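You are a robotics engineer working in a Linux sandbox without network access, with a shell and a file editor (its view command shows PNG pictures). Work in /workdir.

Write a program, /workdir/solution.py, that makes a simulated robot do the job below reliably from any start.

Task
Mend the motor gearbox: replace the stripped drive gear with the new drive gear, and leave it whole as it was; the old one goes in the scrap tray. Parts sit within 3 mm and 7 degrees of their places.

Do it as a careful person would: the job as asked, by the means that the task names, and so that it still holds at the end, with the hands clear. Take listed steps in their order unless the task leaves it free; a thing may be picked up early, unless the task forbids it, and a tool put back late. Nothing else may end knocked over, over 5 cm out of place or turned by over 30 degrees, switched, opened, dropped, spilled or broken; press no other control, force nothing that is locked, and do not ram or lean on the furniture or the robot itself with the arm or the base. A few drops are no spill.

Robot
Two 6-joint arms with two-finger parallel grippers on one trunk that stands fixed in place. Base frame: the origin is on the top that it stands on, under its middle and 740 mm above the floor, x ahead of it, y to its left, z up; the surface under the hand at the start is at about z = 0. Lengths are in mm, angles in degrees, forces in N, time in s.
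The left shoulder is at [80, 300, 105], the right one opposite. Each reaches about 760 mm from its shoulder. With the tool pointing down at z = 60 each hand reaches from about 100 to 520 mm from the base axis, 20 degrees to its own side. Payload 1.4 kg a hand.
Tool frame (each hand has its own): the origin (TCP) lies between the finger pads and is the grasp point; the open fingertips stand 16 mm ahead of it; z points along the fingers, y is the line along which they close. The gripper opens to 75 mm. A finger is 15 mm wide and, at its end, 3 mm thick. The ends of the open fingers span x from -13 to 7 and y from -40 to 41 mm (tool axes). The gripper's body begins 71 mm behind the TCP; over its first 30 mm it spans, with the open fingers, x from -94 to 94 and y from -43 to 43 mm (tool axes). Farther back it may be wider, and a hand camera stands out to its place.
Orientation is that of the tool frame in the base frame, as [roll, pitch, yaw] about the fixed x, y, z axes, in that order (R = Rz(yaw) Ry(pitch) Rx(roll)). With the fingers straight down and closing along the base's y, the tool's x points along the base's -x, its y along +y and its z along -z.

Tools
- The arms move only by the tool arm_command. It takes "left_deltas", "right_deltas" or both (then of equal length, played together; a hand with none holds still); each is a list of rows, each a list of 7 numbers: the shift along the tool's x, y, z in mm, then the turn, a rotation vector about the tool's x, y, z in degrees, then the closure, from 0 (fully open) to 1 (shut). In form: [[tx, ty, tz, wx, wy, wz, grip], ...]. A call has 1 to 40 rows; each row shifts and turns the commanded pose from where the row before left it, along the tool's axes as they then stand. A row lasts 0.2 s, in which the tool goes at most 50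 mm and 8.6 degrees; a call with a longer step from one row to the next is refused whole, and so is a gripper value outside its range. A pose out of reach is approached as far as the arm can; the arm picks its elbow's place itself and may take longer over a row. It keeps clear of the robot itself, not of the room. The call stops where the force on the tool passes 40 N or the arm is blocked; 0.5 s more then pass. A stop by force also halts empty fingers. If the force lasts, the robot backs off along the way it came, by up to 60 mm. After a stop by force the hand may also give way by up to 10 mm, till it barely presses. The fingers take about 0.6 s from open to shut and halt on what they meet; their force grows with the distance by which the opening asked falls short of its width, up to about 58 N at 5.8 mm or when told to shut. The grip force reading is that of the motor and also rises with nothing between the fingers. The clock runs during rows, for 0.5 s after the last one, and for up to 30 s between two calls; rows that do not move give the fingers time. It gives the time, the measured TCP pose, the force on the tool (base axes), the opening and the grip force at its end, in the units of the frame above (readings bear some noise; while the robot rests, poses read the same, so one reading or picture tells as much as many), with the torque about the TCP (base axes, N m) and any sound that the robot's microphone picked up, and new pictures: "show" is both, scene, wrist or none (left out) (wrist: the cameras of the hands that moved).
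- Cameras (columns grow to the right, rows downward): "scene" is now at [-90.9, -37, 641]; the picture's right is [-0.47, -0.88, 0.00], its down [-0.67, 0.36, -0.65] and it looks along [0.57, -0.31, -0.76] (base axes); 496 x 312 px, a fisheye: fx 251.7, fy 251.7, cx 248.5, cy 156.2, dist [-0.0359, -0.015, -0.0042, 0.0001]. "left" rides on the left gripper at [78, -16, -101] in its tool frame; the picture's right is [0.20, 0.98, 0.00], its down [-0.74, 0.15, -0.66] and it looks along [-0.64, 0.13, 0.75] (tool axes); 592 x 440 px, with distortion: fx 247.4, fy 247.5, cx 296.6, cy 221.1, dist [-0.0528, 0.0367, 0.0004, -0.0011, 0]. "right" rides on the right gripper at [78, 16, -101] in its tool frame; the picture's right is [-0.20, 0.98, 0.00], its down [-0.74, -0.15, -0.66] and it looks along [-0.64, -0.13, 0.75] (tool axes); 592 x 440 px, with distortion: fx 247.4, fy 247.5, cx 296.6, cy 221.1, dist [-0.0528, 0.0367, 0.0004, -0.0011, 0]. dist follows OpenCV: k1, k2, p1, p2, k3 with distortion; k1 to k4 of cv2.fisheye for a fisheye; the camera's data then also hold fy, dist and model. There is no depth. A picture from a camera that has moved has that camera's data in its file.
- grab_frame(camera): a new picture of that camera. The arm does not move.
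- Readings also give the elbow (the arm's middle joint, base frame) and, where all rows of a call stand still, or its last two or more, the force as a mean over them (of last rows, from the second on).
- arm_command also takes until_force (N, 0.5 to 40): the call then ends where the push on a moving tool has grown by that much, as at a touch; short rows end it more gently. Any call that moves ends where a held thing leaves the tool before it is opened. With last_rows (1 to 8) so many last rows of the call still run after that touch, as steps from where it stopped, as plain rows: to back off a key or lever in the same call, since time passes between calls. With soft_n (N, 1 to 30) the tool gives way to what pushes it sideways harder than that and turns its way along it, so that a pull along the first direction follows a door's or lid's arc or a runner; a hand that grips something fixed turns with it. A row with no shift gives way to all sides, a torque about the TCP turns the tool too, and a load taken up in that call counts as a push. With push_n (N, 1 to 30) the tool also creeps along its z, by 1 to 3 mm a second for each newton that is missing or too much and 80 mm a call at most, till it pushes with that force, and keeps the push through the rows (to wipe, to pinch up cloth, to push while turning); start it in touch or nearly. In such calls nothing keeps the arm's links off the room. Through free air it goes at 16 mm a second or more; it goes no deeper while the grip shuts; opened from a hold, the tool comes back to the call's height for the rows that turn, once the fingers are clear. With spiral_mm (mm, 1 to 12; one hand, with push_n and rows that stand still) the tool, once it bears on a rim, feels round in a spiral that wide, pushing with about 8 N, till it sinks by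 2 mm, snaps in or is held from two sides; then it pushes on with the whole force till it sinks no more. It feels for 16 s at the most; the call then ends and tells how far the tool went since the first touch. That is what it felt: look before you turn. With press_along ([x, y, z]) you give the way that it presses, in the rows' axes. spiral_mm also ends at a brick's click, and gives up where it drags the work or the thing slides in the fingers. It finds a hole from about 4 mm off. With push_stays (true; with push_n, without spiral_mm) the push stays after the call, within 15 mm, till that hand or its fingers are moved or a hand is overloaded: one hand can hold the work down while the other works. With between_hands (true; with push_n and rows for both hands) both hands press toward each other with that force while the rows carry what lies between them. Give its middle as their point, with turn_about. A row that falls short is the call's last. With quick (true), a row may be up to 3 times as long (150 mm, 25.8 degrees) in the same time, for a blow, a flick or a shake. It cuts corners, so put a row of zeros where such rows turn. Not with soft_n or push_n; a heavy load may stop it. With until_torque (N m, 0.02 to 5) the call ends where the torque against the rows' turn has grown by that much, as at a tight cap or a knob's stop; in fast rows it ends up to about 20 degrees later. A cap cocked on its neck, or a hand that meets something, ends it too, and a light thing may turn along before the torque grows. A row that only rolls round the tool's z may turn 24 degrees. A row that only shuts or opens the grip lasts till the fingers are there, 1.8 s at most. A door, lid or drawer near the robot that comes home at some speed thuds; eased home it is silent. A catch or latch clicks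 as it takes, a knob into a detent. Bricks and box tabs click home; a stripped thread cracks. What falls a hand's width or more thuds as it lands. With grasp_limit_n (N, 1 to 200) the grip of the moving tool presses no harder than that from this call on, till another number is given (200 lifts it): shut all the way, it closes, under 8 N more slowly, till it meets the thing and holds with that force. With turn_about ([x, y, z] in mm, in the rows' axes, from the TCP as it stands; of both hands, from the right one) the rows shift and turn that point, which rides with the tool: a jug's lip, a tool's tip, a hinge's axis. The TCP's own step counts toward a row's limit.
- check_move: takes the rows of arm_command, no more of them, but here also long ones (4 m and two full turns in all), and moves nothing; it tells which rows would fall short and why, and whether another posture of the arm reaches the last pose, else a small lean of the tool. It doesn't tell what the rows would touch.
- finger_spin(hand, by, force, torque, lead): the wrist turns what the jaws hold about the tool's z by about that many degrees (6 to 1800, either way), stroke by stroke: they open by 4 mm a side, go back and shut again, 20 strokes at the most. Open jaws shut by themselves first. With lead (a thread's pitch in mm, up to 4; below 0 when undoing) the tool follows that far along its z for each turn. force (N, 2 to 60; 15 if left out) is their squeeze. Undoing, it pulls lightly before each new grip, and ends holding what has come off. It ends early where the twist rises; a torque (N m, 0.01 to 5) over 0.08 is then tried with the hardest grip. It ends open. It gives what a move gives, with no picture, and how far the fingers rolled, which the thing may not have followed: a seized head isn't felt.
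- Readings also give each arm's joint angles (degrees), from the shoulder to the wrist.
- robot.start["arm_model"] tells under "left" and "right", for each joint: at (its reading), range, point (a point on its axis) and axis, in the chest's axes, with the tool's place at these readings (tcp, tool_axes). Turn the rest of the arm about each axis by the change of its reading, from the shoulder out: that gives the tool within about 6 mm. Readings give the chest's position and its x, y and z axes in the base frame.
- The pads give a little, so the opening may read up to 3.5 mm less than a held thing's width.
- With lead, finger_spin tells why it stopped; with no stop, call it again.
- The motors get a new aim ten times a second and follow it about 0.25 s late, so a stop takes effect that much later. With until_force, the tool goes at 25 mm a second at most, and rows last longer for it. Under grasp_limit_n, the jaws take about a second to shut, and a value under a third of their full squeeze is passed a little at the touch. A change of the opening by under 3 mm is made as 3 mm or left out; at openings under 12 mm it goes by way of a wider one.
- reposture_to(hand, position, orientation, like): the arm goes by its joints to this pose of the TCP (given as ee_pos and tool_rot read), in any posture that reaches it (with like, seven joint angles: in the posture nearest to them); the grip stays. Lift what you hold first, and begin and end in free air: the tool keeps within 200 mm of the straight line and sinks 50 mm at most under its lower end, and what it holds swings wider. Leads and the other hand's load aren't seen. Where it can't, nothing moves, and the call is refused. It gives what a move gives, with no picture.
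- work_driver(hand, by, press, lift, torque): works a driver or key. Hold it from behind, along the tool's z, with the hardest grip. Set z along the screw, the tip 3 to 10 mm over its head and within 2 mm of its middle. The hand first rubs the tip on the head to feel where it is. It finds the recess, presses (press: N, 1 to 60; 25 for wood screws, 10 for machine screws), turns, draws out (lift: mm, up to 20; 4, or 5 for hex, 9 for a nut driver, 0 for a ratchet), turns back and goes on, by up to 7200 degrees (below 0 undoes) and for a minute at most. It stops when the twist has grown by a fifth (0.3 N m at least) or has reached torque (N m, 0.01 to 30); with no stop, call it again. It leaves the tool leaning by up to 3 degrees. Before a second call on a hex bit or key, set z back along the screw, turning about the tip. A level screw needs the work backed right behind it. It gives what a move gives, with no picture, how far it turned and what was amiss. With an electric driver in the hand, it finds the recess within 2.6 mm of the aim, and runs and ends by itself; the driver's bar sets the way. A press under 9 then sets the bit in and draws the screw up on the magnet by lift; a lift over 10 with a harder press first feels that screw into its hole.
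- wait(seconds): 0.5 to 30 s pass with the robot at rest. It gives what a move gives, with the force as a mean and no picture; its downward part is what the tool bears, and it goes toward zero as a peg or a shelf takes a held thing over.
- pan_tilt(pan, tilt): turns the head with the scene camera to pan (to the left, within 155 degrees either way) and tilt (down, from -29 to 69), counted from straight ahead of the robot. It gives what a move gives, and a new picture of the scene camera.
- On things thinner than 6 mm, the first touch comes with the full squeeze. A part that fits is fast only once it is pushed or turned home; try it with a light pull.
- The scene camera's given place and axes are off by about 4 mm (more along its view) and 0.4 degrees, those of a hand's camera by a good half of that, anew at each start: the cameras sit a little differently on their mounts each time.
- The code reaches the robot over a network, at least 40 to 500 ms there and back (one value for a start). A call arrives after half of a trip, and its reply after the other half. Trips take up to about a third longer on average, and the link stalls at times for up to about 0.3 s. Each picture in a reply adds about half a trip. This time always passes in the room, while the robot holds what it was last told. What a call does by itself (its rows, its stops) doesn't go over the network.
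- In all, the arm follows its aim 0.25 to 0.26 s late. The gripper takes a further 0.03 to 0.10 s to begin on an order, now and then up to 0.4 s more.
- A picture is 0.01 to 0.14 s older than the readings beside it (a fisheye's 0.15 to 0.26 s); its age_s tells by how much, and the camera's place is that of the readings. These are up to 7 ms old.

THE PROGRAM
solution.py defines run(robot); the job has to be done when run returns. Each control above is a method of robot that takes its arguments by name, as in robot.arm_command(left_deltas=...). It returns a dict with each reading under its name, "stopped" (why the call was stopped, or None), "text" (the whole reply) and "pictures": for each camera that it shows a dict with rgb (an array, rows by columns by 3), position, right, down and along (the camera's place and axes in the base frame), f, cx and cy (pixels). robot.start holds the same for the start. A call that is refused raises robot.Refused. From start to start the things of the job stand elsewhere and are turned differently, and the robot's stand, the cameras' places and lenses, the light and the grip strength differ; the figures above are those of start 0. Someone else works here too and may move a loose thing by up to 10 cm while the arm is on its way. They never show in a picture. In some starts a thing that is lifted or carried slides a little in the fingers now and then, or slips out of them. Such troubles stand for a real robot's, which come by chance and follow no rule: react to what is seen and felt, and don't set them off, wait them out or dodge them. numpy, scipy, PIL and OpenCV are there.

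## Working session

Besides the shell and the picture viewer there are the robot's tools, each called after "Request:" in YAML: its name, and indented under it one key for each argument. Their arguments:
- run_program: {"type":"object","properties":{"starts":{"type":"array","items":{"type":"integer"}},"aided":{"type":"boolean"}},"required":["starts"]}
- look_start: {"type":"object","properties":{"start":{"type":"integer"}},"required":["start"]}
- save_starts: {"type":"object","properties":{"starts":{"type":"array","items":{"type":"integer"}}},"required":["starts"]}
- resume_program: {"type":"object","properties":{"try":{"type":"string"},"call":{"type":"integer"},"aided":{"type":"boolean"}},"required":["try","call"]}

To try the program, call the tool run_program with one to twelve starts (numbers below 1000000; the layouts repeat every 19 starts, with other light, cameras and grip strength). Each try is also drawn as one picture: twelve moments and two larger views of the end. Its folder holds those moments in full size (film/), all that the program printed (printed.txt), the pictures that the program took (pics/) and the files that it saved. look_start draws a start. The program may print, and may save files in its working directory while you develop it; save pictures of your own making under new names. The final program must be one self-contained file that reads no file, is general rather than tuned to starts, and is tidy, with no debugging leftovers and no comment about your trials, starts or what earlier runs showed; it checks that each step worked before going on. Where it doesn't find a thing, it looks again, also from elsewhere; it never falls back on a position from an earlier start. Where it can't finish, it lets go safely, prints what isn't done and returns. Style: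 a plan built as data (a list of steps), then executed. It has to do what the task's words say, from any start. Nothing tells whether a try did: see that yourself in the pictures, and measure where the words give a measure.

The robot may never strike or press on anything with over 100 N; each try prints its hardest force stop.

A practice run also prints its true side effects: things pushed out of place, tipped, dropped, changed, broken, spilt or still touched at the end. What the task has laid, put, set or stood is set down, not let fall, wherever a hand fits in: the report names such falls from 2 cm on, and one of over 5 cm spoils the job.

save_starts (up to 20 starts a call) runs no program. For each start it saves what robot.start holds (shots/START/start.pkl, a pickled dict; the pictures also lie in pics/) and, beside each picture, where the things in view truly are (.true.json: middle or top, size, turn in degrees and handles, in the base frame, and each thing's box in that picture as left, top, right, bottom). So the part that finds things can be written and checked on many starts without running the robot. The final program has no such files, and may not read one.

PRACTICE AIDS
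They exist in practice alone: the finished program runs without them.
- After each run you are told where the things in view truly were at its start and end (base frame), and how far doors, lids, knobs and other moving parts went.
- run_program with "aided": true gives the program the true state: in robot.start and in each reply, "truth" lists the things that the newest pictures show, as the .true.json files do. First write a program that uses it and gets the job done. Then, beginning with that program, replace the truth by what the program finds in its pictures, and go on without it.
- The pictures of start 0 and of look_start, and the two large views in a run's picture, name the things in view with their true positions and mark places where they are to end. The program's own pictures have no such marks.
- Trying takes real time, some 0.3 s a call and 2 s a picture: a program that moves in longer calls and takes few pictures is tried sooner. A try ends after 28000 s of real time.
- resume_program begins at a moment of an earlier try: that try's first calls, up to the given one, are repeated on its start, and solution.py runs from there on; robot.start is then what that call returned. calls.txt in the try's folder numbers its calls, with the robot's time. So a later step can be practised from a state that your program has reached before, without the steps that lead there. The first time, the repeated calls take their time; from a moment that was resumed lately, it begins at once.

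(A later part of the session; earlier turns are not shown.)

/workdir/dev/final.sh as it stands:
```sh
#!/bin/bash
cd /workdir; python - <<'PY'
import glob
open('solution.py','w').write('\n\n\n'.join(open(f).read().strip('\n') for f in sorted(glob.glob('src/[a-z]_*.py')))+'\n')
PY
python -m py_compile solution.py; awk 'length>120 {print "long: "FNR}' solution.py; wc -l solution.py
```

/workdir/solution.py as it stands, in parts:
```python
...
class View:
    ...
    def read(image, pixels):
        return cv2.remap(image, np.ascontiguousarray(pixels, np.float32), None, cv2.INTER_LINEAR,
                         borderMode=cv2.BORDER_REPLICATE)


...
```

```bash
cd /workdir && dev/final.sh && diff old/solution_good1.py solution.py; python -m pyflakes solution.py 2>&1 | head
```

```text
2090 solution.py
331c331,332
<     return Stance((Grip(width, height - 5.5), Grip(width, height - 3.5)), RING_PITCHES), lying(width, height / 2)
---
>     return (Stance((Grip(width, height - 5.5), Grip(width, height - 3.5)), RING_PITCHES),
>             lying(width, height / 2, *(Grip(width, width / 2 - 4, along) for along in (4, -4))))
721a723,726
> class Blocked(Mishap):
>     """A hand, or what it holds, is held up on its way."""
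> 
> 
749a755
> ASTRAY, CONTACT = 5.5, 6.0  # mm by which a hand misses its goal, and N that push on it, when something holds it up
771c777
<         self.offers, self.snapped = False, False
---
>         self.offers, self.snapped, self.held_up = False, False, False
863,864c869,872
<             if stopped or short:
<                 raise Mishap(f"the {self.side} hand halted: {stopped or 'out of reach'}")
---
>             if stopped:
>                 raise Blocked(f"the {self.side} hand halted: {stopped}")
>             if short:
>                 raise Mishap(f"the {self.side} hand fell short")
904c912,914
<         if press is None:
---
>         push = np.linalg.norm(self.force + UP * self.servo.mean[self.load])
>         self.held_up = push > CONTACT and apart(self.reading, self.chain(rows[-1])[0]) > ASTRAY
>         if press is None and not self.held_up:
1013,1014c1023,1026
< NUDGES = [(SURE, flat(6, 4), 0.1)]  # the share below which a wider doubt is tried, that doubt, the gain it must bring
< SLIDES = [(0.7, (4, 0.5, 4, 5, 5, 1), 0.15), (FAINT, (10, 1, 10, 12, 12, 3), 0.25)]
---
> # What is tried for a thing that may have shifted: below which share, how much lower, in what doubt, for what gain
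> NUDGES = [(SURE, 0, flat(6, 4), 0.1)]
> SLIDES = [(0.7, 0, (4, 0.5, 4, 5, 5, 1), 0.15), (FAINT, 0, (10, 1, 10, 12, 12, 3), 0.25),
>           *((0.65, sunk, (3, 0.5, 4, 1.5, 4, 1), 0.2) for sunk in (10.5, 17.5, 24.5, 31.5))]
1133a1146,1154
>     def refit(self, camera, view, things, thing, sunk, doubt):
>         """The fit if a thing has sunk and strayed, with the belief from which that fit starts."""
>         before = self.belief.mean.copy(), self.belief.cov.copy()
>         self.belief.mean[thing.block[2]] -= sunk
>         self.belief.blur(thing.block, doubt)
>         trial = self.fit(camera, view, things)[1], self.belief.mean, self.belief.cov
>         self.belief.mean, self.belief.cov = before
>         return trial
> 
1139,1144c1160,1163
<             thing = things[i]
<             for below, doubt, gain in NUDGES if thing.loose() else SLIDES * (slides and thing.in_hand()):
<                 if fit.shown[i] > ENOUGH and fit.found[i] < below:
<                     cov = self.belief.cov.copy()
<                     self.belief.blur(thing.block, doubt)
<                     other = self.fit(camera, view, things)[1]
---
>             thing, better = things[i], []
>             for below, sunk, doubt, gain in NUDGES if thing.loose() else SLIDES * (slides and thing.in_hand()):
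>                 if fit.shown[i] > ENOUGH and fit.found[i] < below and sunk < thing.height:
>                     other, *start = self.refit(camera, view, things, thing, sunk, doubt)
1146,1149c1165,1168
<                         fit = other
<                         freed.add(thing)
<                     else:
<                         self.belief.cov = cov
---
>                         better.append((other, *start))
>             if better:
>                 fit, self.belief.mean, self.belief.cov = max(better, key=lambda trial: trial[0].score())
>                 freed.add(thing)
1574c1593
<         return self.target.name == "case"
---
>         return self.target is self.bench.things["case"]
1683a1703
> NEIGHBOURLY = 130  # mm within which one part may keep the hands from another
1740d1759
<         blocked = 0
1746,1747c1765
<             blocked += apart(arm.pose(), goal) > 5.5
<             if blocked > 1 and thing and thing.strayed:
---
>             if arm.held_up and not arm.held and thing.strayed:
1749,1750c1767,1768
<             if blocked > 1:
<                 raise Mishap(f"something is in the way of the {arm.side} hand")
---
>             if arm.held_up:
>                 raise Blocked(f"something is in the way of the {arm.side} hand")
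1912c1930
<         raise Mishap(f"the {arm.held.name} stays {high:.0f} mm high")
---
>         raise Blocked(f"the {arm.held.name} stays {high:.0f} mm high")
1925,1926c1943,1944
<     def put(self, arm, parent, seat):
<         """Sets the held part down, lets go and makes sure that it stays."""
---
>     def bring_down(self, arm, parent, seat):
>         """Brings the held part to its seat; tells whether it came to rest there, or higher up on a free face."""
1936,1939c1954,1962
<         self.settle(arm, partial(aim, first), 0.9 if socket else 3, parent)
<         for stop in stops:
<             self.lower(arm, partial(aim, stop), 2.5, False)
<         self.lower(arm, partial(aim, 0), 3 if socket else 7, True)
---
>         try:
>             self.settle(arm, partial(aim, first), 0.9 if socket else 3, parent)
>             for stop in stops:
>                 self.lower(arm, partial(aim, stop), 2.5, False)
>             self.lower(arm, partial(aim, 0), 3 if socket else 7, True)
>         except Blocked:
>             if socket or not self.failures:
>                 raise
>             return False
1941a1965,1969
>         return True
> 
>     def put(self, arm, parent, seat):
>         """Sets the held part down, lets go and makes sure that it stays."""
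>         part, seated = arm.held, self.bring_down(arm, parent, seat)
1944c1972
<         if socket:
---
>         if socket_of(part, parent):
1947c1975
<         elif lean_of(seat) < 1:
---
>         elif seated and lean_of(seat) < 1:
1963a1992,2001
>     def make_room(self, part):
>         """Moves the nearest neighbour of a part from the board to the table; tells whether there was one."""
>         board = self.bench.things["board"]
>         gaps = {other: apart(other.pose(), part.pose()) for other in self.bench.known()
>                 if other.name in STANCES and other.parent is board and other is not part}
>         if min(gaps.values(), default=np.inf) > NEIGHBOURLY:
>             return False
>         self.move(min(gaps, key=gaps.get), None)
>         return True
> 
1970,1977c2008,2017
<             if not steps:
<                 break
<             skill, *arguments = steps[-1]
<             getattr(self, skill)(*arguments)
<         if part.in_hand():
<             raise Mishap(f"the {part.name} cannot be brought to the {target.name} as it is held")
<         if target.name != "tray" or self.bench.floors(part.centre(part.pose())[None])[0][0] is not target:
<             raise Lost(part, "cannot be gripped where it seems to be")
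---
>             if steps:
>                 skill, *arguments = steps[-1]
>                 getattr(self, skill)(*arguments)
>             elif part.in_hand():
>                 raise Mishap(f"the {part.name} cannot be brought to its place as it is held")
>             elif target is self.bench.things["tray"] is self.bench.floors(part.centre(part.pose())[None])[0][0]:
>                 return
>             elif self.failures < 2 or not self.make_room(part):
>                 raise Lost(part, "cannot be gripped where it seems to be")
>         raise Mishap(f"the {part.name} does not get to its place")
python3.13: No module named pyflakes
```

```bash
cd /workdir; ls; wc -l solution.py; python -c "import ast;ast.parse(open('solution.py').read());print('ok')"; ls runs | tail -20; cat dev/final.sh
```

```text
__pycache__
dev
old
pics
runs
shots
solution.py
src
start0
2090 solution.py
ok
023_start70
023_start71
023_start72
023_start73
023_start74
023_start75
023_start76
023_start77
023_start78
023_start79
023_start80
023_start81
024_start82
024_start83
024_start84
024_start85
024_start86
024_start87
024_start88
024_start89
#!/bin/bash
cd /workdir; python - <<'PY'
import glob
open('solution.py','w').write('\n\n\n'.join(open(f).read().strip('\n') for f in sorted(glob.glob('src/[a-z]_*.py')))+'\n')
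PY
python -m py_compile solution.py; awk 'length>120 {print "long: "FNR}' solution.py; wc -l solution.py
```

Request:
run_program:
  starts: [90,91,92,93,94,95,96,97,98,99,100,101]

```text
start 90: the program ran to its end; ended at 749 s after 206 calls; force stops 0; side effects: none; picture: runs/025_start90/film.png
truly, at the start (base frame, mm): drill gear case middle [405.0, 115.0, 51.0], turned -59.0 degrees; drive gear middle [367.0, -50.0, 22.0], turned -92.0 degrees; armature middle [412.0, 104.0, 125.0], turned -59.0 degrees; field coil middle [412.0, 104.0, 136.0], turned -59.0 degrees; gear cover middle [405.0, 115.0, 86.0], turned -59.0 degrees; scrap top [414.0, -214.0, 4.0], turned -77.0 degrees; scrap tray middle [414.0, -214.0, 14.0], turned -77.0 degrees; strip-down board middle [277.0, 389.0, 33.0], turned -91.0 degrees; gearbox leaflet middle [613.0, 171.0, 133.0], turned -91.0 degrees; spares board middle [372.0, -50.0, 13.0], turned -92.0 degrees
truly, at the end (base frame, mm): drill gear case middle [405.0, 115.0, 51.0], turned -59.0 degrees; armature middle [413.0, 104.0, 125.0], turned -58.0 degrees; field coil middle [411.0, 104.0, 136.0], turned -58.0 degrees; gear cover middle [405.0, 115.0, 86.0], turned -57.0 degrees; stripped drive gear middle [415.0, -213.0, 9.0], turned -96.0 degrees; scrap top [414.0, -214.0, 4.0], turned -77.0 degrees; strip-down board middle [277.0, 389.0, 33.0], turned -91.0 degrees; scrap tray middle [414.0, -214.0, 14.0], turned -77.0 degrees; spares board middle [372.0, -50.0, 13.0], turned -92.0 degrees
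Done.

start 91: the program ran to its end; ended at 953 s after 218 calls; force stops 0; side effects: none; picture: runs/025_start91/film.png
truly, at the start (base frame, mm): drill gear case middle [252.0, 35.0, 51.0], turned -89.0 degrees; drive gear middle [321.0, -126.0, 22.0], turned -119.0 degrees; armature middle [252.0, 22.0, 125.0], turned -89.0 degrees; field coil middle [252.0, 22.0, 136.0], turned -89.0 degrees; gear cover middle [252.0, 35.0, 86.0], turned -89.0 degrees; scrap top [373.0, -314.0, 4.0], turned -120.0 degrees; scrap tray middle [373.0, -314.0, 14.0], turned -120.0 degrees; strip-down board middle [298.0, 270.0, 33.0], turned -96.0 degrees; spares board middle [326.0, -128.0, 13.0], turned -119.0 degrees; gearbox leaflet middle [583.0, -22.0, 133.0], turned -97.0 degrees
truly, at the end (base frame, mm): drill gear case middle [252.0, 35.0, 51.0], turned -89.0 degrees; armature middle [252.0, 22.0, 125.0], turned -94.0 degrees; field coil middle [252.0, 21.0, 136.0], turned -90.0 degrees; gear cover middle [252.0, 35.0, 86.0], turned -89.0 degrees; stripped drive gear middle [369.0, -313.0, 9.0], turned -152.0 degrees; scrap top [373.0, -314.0, 4.0], turned -120.0 degrees; scrap tray middle [373.0, -314.0, 14.0], turned -120.0 degrees; strip-down board middle [298.0, 270.0, 33.0], turned -96.0 degrees; spares board middle [326.0, -129.0, 13.0], turned -119.0 degrees
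move ratchet to case: something is in the way of the left hand
move ratchet to case: something is in the way of the left hand
move cover to case: the cover is not where it was
move cover to case: the cover cannot be gripped where it seems to be
Done.

start 92: the program ran to its end; ended at 778 s after 203 calls; force stops 0; side effects: none; picture: runs/025_start92/film.png
truly, at the start (base frame, mm): drill gear case middle [422.0, 149.0, 51.0], turned -102.0 degrees; drive gear middle [385.0, -41.0, 22.0], turned -112.0 degrees; armature middle [419.0, 136.0, 125.0], turned -102.0 degrees; field coil middle [419.0, 136.0, 136.0], turned -102.0 degrees; gear cover middle [422.0, 149.0, 86.0], turned -102.0 degrees; scrap top [328.0, -190.0, 4.0], turned -102.0 degrees; scrap tray middle [328.0, -190.0, 14.0], turned -102.0 degrees; strip-down board middle [307.0, 430.0, 33.0], turned -104.0 degrees; gearbox leaflet middle [610.0, 125.0, 133.0], turned -90.0 degrees; spares board middle [389.0, -43.0, 13.0], turned -112.0 degrees
truly, at the end (base frame, mm): drill gear case middle [422.0, 149.0, 51.0], turned -102.0 degrees; armature middle [419.0, 136.0, 125.0], turned -102.0 degrees; field coil middle [418.0, 137.0, 136.0], turned -103.0 degrees; gear cover middle [422.0, 149.0, 86.0], turned -101.0 degrees; stripped drive gear middle [330.0, -192.0, 9.0], turned -141.0 degrees; scrap top [328.0, -190.0, 4.0], turned -102.0 degrees; strip-down board middle [307.0, 430.0, 33.0], turned -104.0 degrees; scrap tray middle [328.0, -190.0, 14.0], turned -102.0 degrees; spares board middle [389.0, -43.0, 13.0], turned -112.0 degrees
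Done.

start 93: the program ran to its end; ended at 819 s after 209 calls; force stops 0; side effects: none; picture: runs/025_start93/film.png
truly, at the start (base frame, mm): drill gear case middle [364.0, 176.0, 51.0], turned -57.0 degrees; drive gear middle [327.0, 1.0, 22.0], turned -105.0 degrees; armature middle [371.0, 165.0, 125.0], turned -57.0 degrees; field coil middle [371.0, 165.0, 136.0], turned -57.0 degrees; gear cover middle [364.0, 176.0, 86.0], turned -57.0 degrees; scrap top [294.0, -156.0, 4.0], turned -107.0 degrees; gearbox leaflet middle [560.0, 175.0, 133.0], turned -90.0 degrees; scrap tray middle [294.0, -156.0, 14.0], turned -107.0 degrees; strip-down board middle [254.0, 431.0, 33.0], turned -86.0 degrees; spares board middle [332.0, 0.0, 13.0], turned -105.0 degrees
truly, at the end (base frame, mm): drill gear case middle [364.0, 176.0, 51.0], turned -57.0 degrees; armature middle [371.0, 165.0, 125.0], turned -57.0 degrees; field coil middle [371.0, 165.0, 136.0], turned -57.0 degrees; gear cover middle [364.0, 176.0, 86.0], turned -56.0 degrees; stripped drive gear middle [295.0, -158.0, 9.0], turned -98.0 degrees; scrap top [294.0, -156.0, 4.0], turned -107.0 degrees; strip-down board middle [254.0, 431.0, 33.0], turned -86.0 degrees; scrap tray middle [294.0, -156.0, 14.0], turned -107.0 degrees; spares board middle [331.0, 0.0, 13.0], turned -105.0 degrees
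move bearing to case: the bearing slipped from the fingers
Done.

start 94: the program ran to its end; ended at 988 s after 235 calls; force stops 0; side effects: none; picture: runs/025_start94/film.png
truly, at the start (base frame, mm): drill gear case middle [254.0, 136.0, 51.0], turned -85.0 degrees; drive gear middle [325.0, -56.0, 22.0], turned -94.0 degrees; armature middle [255.0, 123.0, 125.0], turned -85.0 degrees; field coil middle [255.0, 123.0, 136.0], turned -85.0 degrees; gear cover middle [254.0, 136.0, 86.0], turned -85.0 degrees; scrap top [349.0, -231.0, 4.0], turned -104.0 degrees; scrap tray middle [349.0, -231.0, 14.0], turned -104.0 degrees; strip-down board middle [355.0, 428.0, 33.0], turned -98.0 degrees; spares board middle [330.0, -56.0, 13.0], turned -94.0 degrees; gearbox leaflet middle [613.0, 113.0, 133.0], turned -90.0 degrees
truly, at the end (base frame, mm): drill gear case middle [254.0, 136.0, 51.0], turned -85.0 degrees; armature middle [255.0, 123.0, 125.0], turned -17.0 degrees; field coil middle [255.0, 123.0, 136.0], turned -87.0 degrees; gear cover middle [254.0, 136.0, 86.0], turned -85.0 degrees; stripped drive gear middle [343.0, -230.0, 9.0], turned -137.0 degrees; scrap top [349.0, -231.0, 4.0], turned -104.0 degrees; scrap tray middle [349.0, -231.0, 14.0], turned -104.0 degrees; strip-down board middle [355.0, 428.0, 33.0], turned -98.0 degrees; spares board middle [330.0, -56.0, 13.0], turned -94.0 degrees
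move armature to case: the armature slipped from the fingers
Done.

start 95: the program ran to its end; ended at 869 s after 205 calls; force stops 0; side effects: none; picture: runs/025_start95/film.png
truly, at the start (base frame, mm): drill gear case middle [366.0, 107.0, 51.0], turned -71.0 degrees; drive gear middle [340.0, -53.0, 22.0], turned -100.0 degrees; armature middle [370.0, 95.0, 125.0], turned -71.0 degrees; field coil middle [370.0, 95.0, 136.0], turned -71.0 degrees; gear cover middle [366.0, 107.0, 86.0], turned -71.0 degrees; scrap top [268.0, -213.0, 4.0], turned -56.0 degrees; scrap tray middle [268.0, -213.0, 14.0], turned -56.0 degrees; strip-down board middle [238.0, 415.0, 33.0], turned -88.0 degrees; gearbox leaflet middle [565.0, 123.0, 133.0], turned -90.0 degrees; spares board middle [345.0, -54.0, 13.0], turned -100.0 degrees
truly, at the end (base frame, mm): drill gear case middle [366.0, 107.0, 51.0], turned -71.0 degrees; armature middle [370.0, 95.0, 125.0], turned -72.0 degrees; field coil middle [369.0, 95.0, 136.0], turned -71.0 degrees; gear cover middle [366.0, 107.0, 86.0], turned -70.0 degrees; stripped drive gear middle [266.0, -213.0, 9.0], turned -108.0 degrees; scrap top [268.0, -213.0, 4.0], turned -56.0 degrees; strip-down board middle [238.0, 415.0, 33.0], turned -88.0 degrees; scrap tray middle [268.0, -213.0, 14.0], turned -56.0 degrees; spares board middle [345.0, -54.0, 13.0], turned -100.0 degrees
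Done.

start 96: the program ran to its end; ended at 857 s after 222 calls; force stops 0; side effects: none; picture: runs/025_start96/film.png
truly, at the start (base frame, mm): drill gear case middle [379.0, 113.0, 51.0], turned -67.0 degrees; drive gear middle [327.0, -53.0, 22.0], turned -81.0 degrees; armature middle [384.0, 101.0, 125.0], turned -67.0 degrees; field coil middle [384.0, 101.0, 136.0], turned -67.0 degrees; gear cover middle [379.0, 113.0, 86.0], turned -67.0 degrees; scrap top [344.0, -209.0, 4.0], turned -79.0 degrees; scrap tray middle [344.0, -209.0, 14.0], turned -79.0 degrees; strip-down board middle [300.0, 397.0, 33.0], turned -74.0 degrees; gearbox leaflet middle [594.0, 190.0, 133.0], turned -93.0 degrees; spares board middle [332.0, -53.0, 13.0], turned -81.0 degrees
truly, at the end (base frame, mm): drill gear case middle [379.0, 113.0, 51.0], turned -67.0 degrees; armature middle [384.0, 101.0, 125.0], turned -67.0 degrees; field coil middle [384.0, 101.0, 136.0], turned -67.0 degrees; gear cover middle [379.0, 113.0, 86.0], turned -66.0 degrees; stripped drive gear middle [345.0, -209.0, 9.0], turned -104.0 degrees; scrap top [344.0, -209.0, 4.0], turned -79.0 degrees; strip-down board middle [300.0, 397.0, 33.0], turned -74.0 degrees; scrap tray middle [344.0, -209.0, 14.0], turned -79.0 degrees; spares board middle [332.0, -52.0, 13.0], turned -81.0 degrees
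move spacer to case: the spacer is not where it was
Done.

start 97: the program ran to its end; ended at 977 s after 227 calls; force stops 0; side effects: none; picture: runs/025_start97/film.png
truly, at the start (base frame, mm): drill gear case middle [225.0, 62.0, 51.0], turned -57.0 degrees; drive gear middle [372.0, -99.0, 22.0], turned -99.0 degrees; armature middle [232.0, 51.0, 125.0], turned -57.0 degrees; field coil middle [232.0, 51.0, 136.0], turned -57.0 degrees; gear cover middle [225.0, 62.0, 86.0], turned -57.0 degrees; scrap top [316.0, -274.0, 4.0], turned -126.0 degrees; scrap tray middle [316.0, -274.0, 14.0], turned -126.0 degrees; strip-down board middle [273.0, 369.0, 33.0], turned -81.0 degrees; spares board middle [377.0, -100.0, 13.0], turned -99.0 degrees; gearbox leaflet middle [552.0, 49.0, 133.0], turned -87.0 degrees
truly, at the end (base frame, mm): drill gear case middle [225.0, 62.0, 51.0], turned -57.0 degrees; armature middle [232.0, 51.0, 125.0], turned -56.0 degrees; field coil middle [231.0, 52.0, 136.0], turned -56.0 degrees; gear cover middle [225.0, 62.0, 86.0], turned -57.0 degrees; stripped drive gear middle [316.0, -274.0, 9.0], turned -119.0 degrees; scrap top [316.0, -274.0, 4.0], turned -126.0 degrees; scrap tray middle [316.0, -274.0, 14.0], turned -126.0 degrees; strip-down board middle [273.0, 369.0, 33.0], turned -81.0 degrees; spares board middle [376.0, -100.0, 13.0], turned -98.0 degrees
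move new gear to case: the new gear slipped from the fingers
move new gear to case: the new gear slipped from the fingers
Done.

start 98: the program ran to its end; ended at 772 s after 209 calls; force stops 0; side effects: none; picture: runs/025_start98/film.png
truly, at the start (base frame, mm): drill gear case middle [369.0, 160.0, 51.0], turned -58.0 degrees; drive gear middle [374.0, 6.0, 22.0], turned -89.0 degrees; armature middle [376.0, 149.0, 125.0], turned -58.0 degrees; field coil middle [376.0, 149.0, 136.0], turned -58.0 degrees; gear cover middle [369.0, 160.0, 86.0], turned -58.0 degrees; scrap top [388.0, -164.0, 4.0], turned -91.0 degrees; scrap tray middle [388.0, -164.0, 14.0], turned -91.0 degrees; strip-down board middle [253.0, 426.0, 33.0], turned -86.0 degrees; gearbox leaflet middle [571.0, 126.0, 133.0], turned -91.0 degrees; spares board middle [379.0, 6.0, 13.0], turned -89.0 degrees
truly, at the end (base frame, mm): drill gear case middle [369.0, 160.0, 51.0], turned -58.0 degrees; armature middle [377.0, 149.0, 125.0], turned -59.0 degrees; field coil middle [376.0, 149.0, 136.0], turned -58.0 degrees; gear cover middle [369.0, 160.0, 86.0], turned -58.0 degrees; stripped drive gear middle [389.0, -165.0, 9.0], turned -90.0 degrees; scrap top [388.0, -165.0, 4.0], turned -91.0 degrees; strip-down board middle [253.0, 426.0, 33.0], turned -86.0 degrees; scrap tray middle [388.0, -165.0, 14.0], turned -91.0 degrees; spares board middle [378.0, 6.0, 13.0], turned -89.0 degrees
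Done.

start 99: the program ran to its end; ended at 793 s after 202 calls; force stops 0; side effects: none; picture: runs/025_start99/film.png
truly, at the start (base frame, mm): drill gear case middle [260.0, 101.0, 51.0], turned -61.0 degrees; drive gear middle [357.0, -56.0, 22.0], turned -87.0 degrees; armature middle [266.0, 89.0, 125.0], turned -61.0 degrees; field coil middle [266.0, 89.0, 136.0], turned -61.0 degrees; gear cover middle [260.0, 101.0, 86.0], turned -61.0 degrees; scrap top [379.0, -206.0, 4.0], turned -99.0 degrees; scrap tray middle [379.0, -206.0, 14.0], turned -99.0 degrees; strip-down board middle [341.0, 404.0, 33.0], turned -88.0 degrees; gearbox leaflet middle [592.0, 110.0, 133.0], turned -94.0 degrees; spares board middle [362.0, -56.0, 13.0], turned -87.0 degrees
truly, at the end (base frame, mm): drill gear case middle [260.0, 101.0, 51.0], turned -61.0 degrees; armature middle [266.0, 89.0, 125.0], turned -61.0 degrees; field coil middle [265.0, 89.0, 136.0], turned -62.0 degrees; gear cover middle [260.0, 101.0, 86.0], turned -60.0 degrees; stripped drive gear middle [376.0, -206.0, 9.0], turned -108.0 degrees; scrap top [379.0, -206.0, 4.0], turned -99.0 degrees; strip-down board middle [341.0, 404.0, 33.0], turned -88.0 degrees; scrap tray middle [379.0, -206.0, 14.0], turned -99.0 degrees; spares board middle [362.0, -55.0, 13.0], turned -88.0 degrees
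Done.

start 100: the program ran to its end; ended at 942 s after 210 calls; force stops 0; side effects: none; picture: runs/025_start100/film.png
truly, at the start (base frame, mm): drill gear case middle [340.0, 111.0, 51.0], turned -107.0 degrees; drive gear middle [331.0, -65.0, 22.0], turned -93.0 degrees; armature middle [336.0, 99.0, 125.0], turned -107.0 degrees; field coil middle [336.0, 99.0, 136.0], turned -107.0 degrees; gear cover middle [340.0, 111.0, 86.0], turned -107.0 degrees; scrap top [318.0, -229.0, 4.0], turned -80.0 degrees; scrap tray middle [318.0, -229.0, 14.0], turned -80.0 degrees; strip-down board middle [280.0, 402.0, 33.0], turned -105.0 degrees; spares board middle [336.0, -65.0, 13.0], turned -93.0 degrees; gearbox leaflet middle [561.0, 51.0, 133.0], turned -90.0 degrees
truly, at the end (base frame, mm): drill gear case middle [340.0, 111.0, 51.0], turned -107.0 degrees; armature middle [336.0, 99.0, 125.0], turned -106.0 degrees; field coil middle [337.0, 98.0, 136.0], turned -107.0 degrees; gear cover middle [340.0, 111.0, 86.0], turned -106.0 degrees; stripped drive gear middle [317.0, -229.0, 9.0], turned -148.0 degrees; scrap top [318.0, -229.0, 4.0], turned -80.0 degrees; strip-down board middle [280.0, 402.0, 33.0], turned -105.0 degrees; scrap tray middle [318.0, -229.0, 14.0], turned -80.0 degrees; spares board middle [336.0, -65.0, 13.0], turned -93.0 degrees
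move bearing to case: the bearing is not where it was
Done.

start 101: the program ran to its end; ended at 878 s after 176 calls; force stops 0; side effects: none; picture: runs/025_start101/film.png
truly, at the start (base frame, mm): drill gear case middle [278.0, 66.0, 51.0], turned -125.0 degrees; drive gear middle [370.0, -102.0, 22.0], turned -69.0 degrees; armature middle [270.0, 55.0, 125.0], turned -125.0 degrees; field coil middle [270.0, 55.0, 136.0], turned -125.0 degrees; gear cover middle [278.0, 66.0, 86.0], turned -125.0 degrees; scrap top [316.0, -258.0, 4.0], turned -97.0 degrees; scrap tray middle [316.0, -258.0, 14.0], turned -97.0 degrees; strip-down board middle [330.0, 383.0, 33.0], turned -106.0 degrees; spares board middle [374.0, -101.0, 13.0], turned -69.0 degrees; gearbox leaflet middle [602.0, 75.0, 133.0], turned -91.0 degrees
truly, at the end (base frame, mm): drill gear case middle [278.0, 66.0, 51.0], turned -125.0 degrees; drive gear middle [285.0, 77.0, 73.0], turned -125.0 degrees; hammer ratchet middle [341.0, 382.0, 14.0], turned -44.0 degrees; ball bearing middle [298.0, -43.0, 4.0], turned -135.0 degrees; armature middle [387.0, 358.0, 80.0], turned -61.0 degrees; field coil middle [318.0, 444.0, 35.0], turned -48.0 degrees; gear cover middle [202.0, -30.0, 24.0], turned -66.0 degrees; stripped drive gear middle [311.0, -256.0, 9.0], turned -174.0 degrees; scrap top [316.0, -258.0, 4.0], turned -97.0 degrees; scrap tray middle [316.0, -258.0, 14.0], turned -97.0 degrees; strip-down board middle [330.0, 383.0, 33.0], turned -106.0 degrees; spares board middle [374.0, -101.0, 13.0], turned -69.0 degrees
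move ratchet to case: the ratchet is not where it was
move ratchet to case: the ratchet cannot be gripped where it seems to be
move ratchet to case: the coil slipped from the fingers
move ratchet to case: the ratchet cannot be gripped where it seems to be
move ratchet to case: the ratchet cannot be gripped where it seems to be
move ratchet to case: the ratchet cannot be gripped where it seems to be
move ratchet to case: the ratchet cannot be gripped where it seems to be
Stopped, as the ratchet cannot be gripped where it seems to be. Not done: move ratchet case; move bearing case; move cover case; move armature case; move coil case; confirm old gear tray; clear
```

View /workdir/runs/025_start101/film.png

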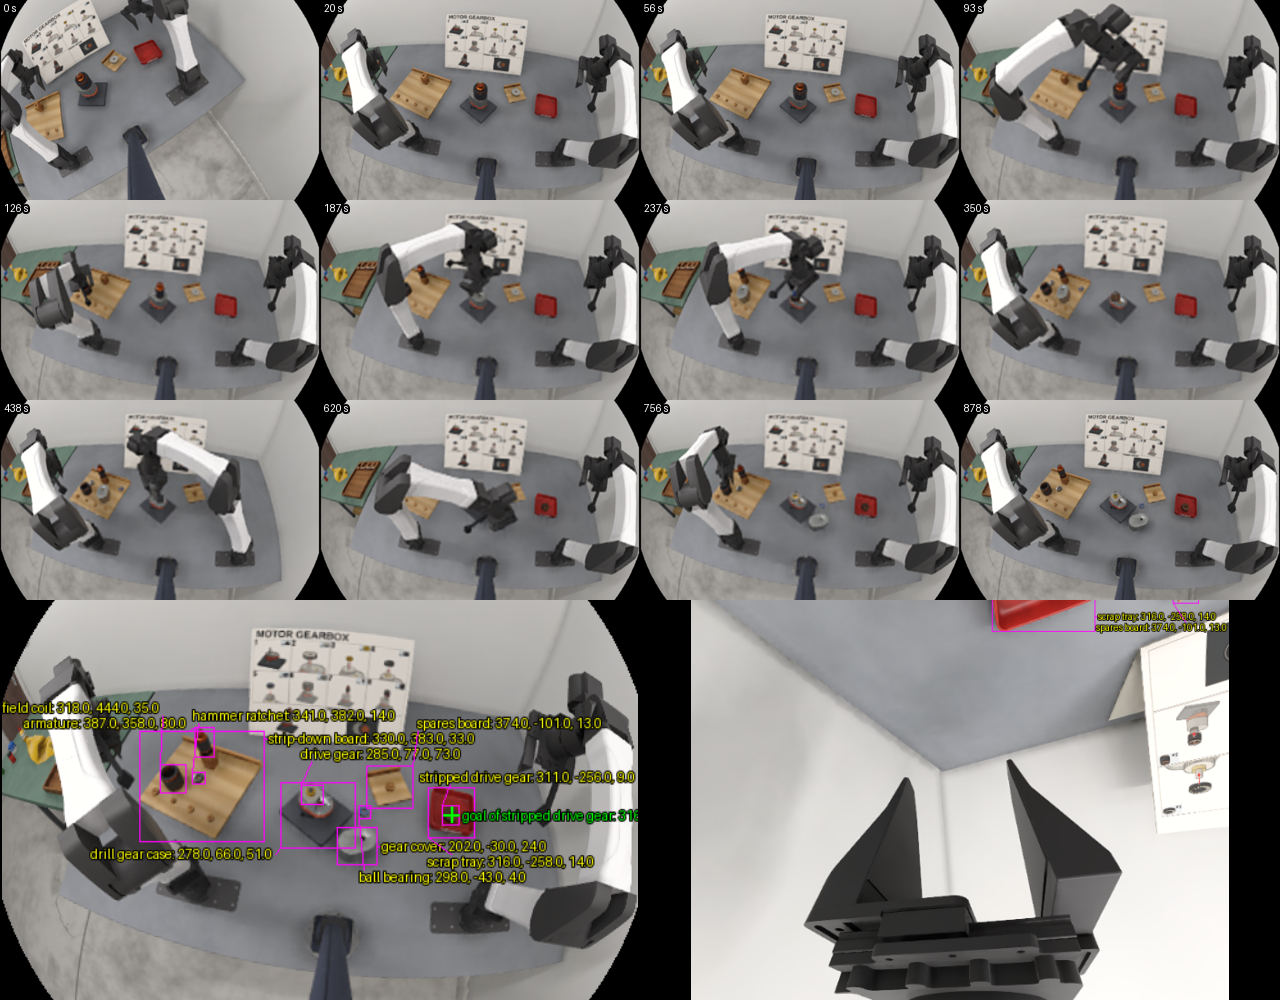

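```bash
cd /workdir; cp solution.py old/solution_v2.py; rm -rf old/src_v2; cp -r src old/src_v2; cat runs/025_start101/printed.txt; cut -c1-220 runs/025_start101/calls.txt | tail -75; ls runs/025_start101/pics | tail -60; wc -l src/*
```

```text
move ratchet to case: the ratchet is not where it was
move ratchet to case: the ratchet cannot be gripped where it seems to be
move ratchet to case: the coil slipped from the fingers
move ratchet to case: the ratchet cannot be gripped where it seems to be
move ratchet to case: the ratchet cannot be gripped where it seems to be
move ratchet to case: the ratchet cannot be gripped where it seems to be
move ratchet to case: the ratchet cannot be gripped where it seems to be
Stopped, as the ratchet cannot be gripped where it seems to be. Not done: move ratchet case; move bearing case; move cover case; move armature case; move coil case; confirm old gear tray; clear
102 401.0 s arm_command
103 402.8 s arm_command
104 410.4 s arm_command
105 413.3 s arm_command
106 415.3 s arm_command
107 417.1 s arm_command
108 426.7 s arm_command
109 429.7 s arm_command
110 433.2 s arm_command
111 434.9 s arm_command
112 437.8 s arm_command
113 440.5 s arm_command
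114 443.7 s arm_command
115 446.0 s arm_command
116 448.0 s arm_command
117 454.6 s arm_command
118 458.0 s arm_command
119 460.7 s arm_command
120 463.2 s arm_command
121 465.1 s arm_command
122 466.1 s arm_command
123 477.7 s arm_command
124 480.1 s arm_command
125 482.4 s arm_command
126 484.9 s arm_command
127 486.9 s arm_command
128 488.8 s arm_command
129 490.3 s arm_command
130 493.2 s arm_command
131 495.7 s arm_command
132 497.4 s arm_command
133 505.2 s arm_command
134 517.5 s arm_command
135 542.7 s arm_command
136 558.1 s arm_command
137 582.1 s arm_command
138 585.2 s arm_command
139 588.1 s arm_command
140 590.6 s arm_command
141 593.2 s arm_command
142 595.6 s arm_command
143 606.1 s arm_command
144 613.7 s arm_command
145 619.8 s arm_command
146 622.0 s arm_command
147 624.0 s arm_command
148 639.3 s arm_command
149 642.3 s arm_command
150 643.9 s arm_command
151 645.3 s arm_command
152 646.8 s arm_command
153 648.7 s arm_command
154 650.5 s arm_command
155 651.9 s arm_command
156 651.9 s grab_frame
157 662.3 s arm_command
158 679.4 s arm_command
159 712.1 s arm_command
160 715.0 s arm_command
161 717.0 s arm_command
162 718.8 s arm_command
163 725.7 s arm_command
164 729.3 s arm_command
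165 731.8 s arm_command
166 734.1 s arm_command
167 735.9 s arm_command
168 736.9 s arm_command
169 756.1 s arm_command
170 767.4 s arm_command
171 782.2 s arm_command
172 808.4 s arm_command
173 820.3 s arm_command
174 845.4 s arm_command
175 858.5 s arm_command
176 878.2 s arm_command
178_left.json
178_left.png
179_left.json
179_left.png
180_left.json
180_left.png
183_left.json
183_left.png
184_left.json
184_left.png
185_left.json
185_left.png
186_left.json
186_left.png
187_left.json
187_left.png
188_left.json
188_left.png
189_left.json
189_left.png
190_left.json
190_left.png
192_left.json
192_left.png
193_left.json
193_left.png
195_left.json
195_left.png
196_left.json
196_left.png
198_left.json
198_left.png
199_left.json
199_left.png
200_left.json
200_left.png
201_left.json
201_left.png
202_left.json
202_left.png
203_left.json
203_left.png
205_left.json
205_left.png
206_left.json
206_left.png
207_left.json
207_left.png
209_left.json
209_left.png
210_left.json
210_left.png
211_left.json
211_left.png
213_left.json
213_left.png
214_left.json
214_left.png
215_left.json
215_left.png
   141 src/a_head.py
   114 src/b_shape.py
   129 src/c_models.py
   217 src/d_view.py
   114 src/e_belief.py
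   299 src/f_arm.py
   178 src/g_bench.py
   178 src/h_search.py
   325 src/i_plan.py
   382 src/j_skill.py
    13 src/k_run.py
  2090 total
```

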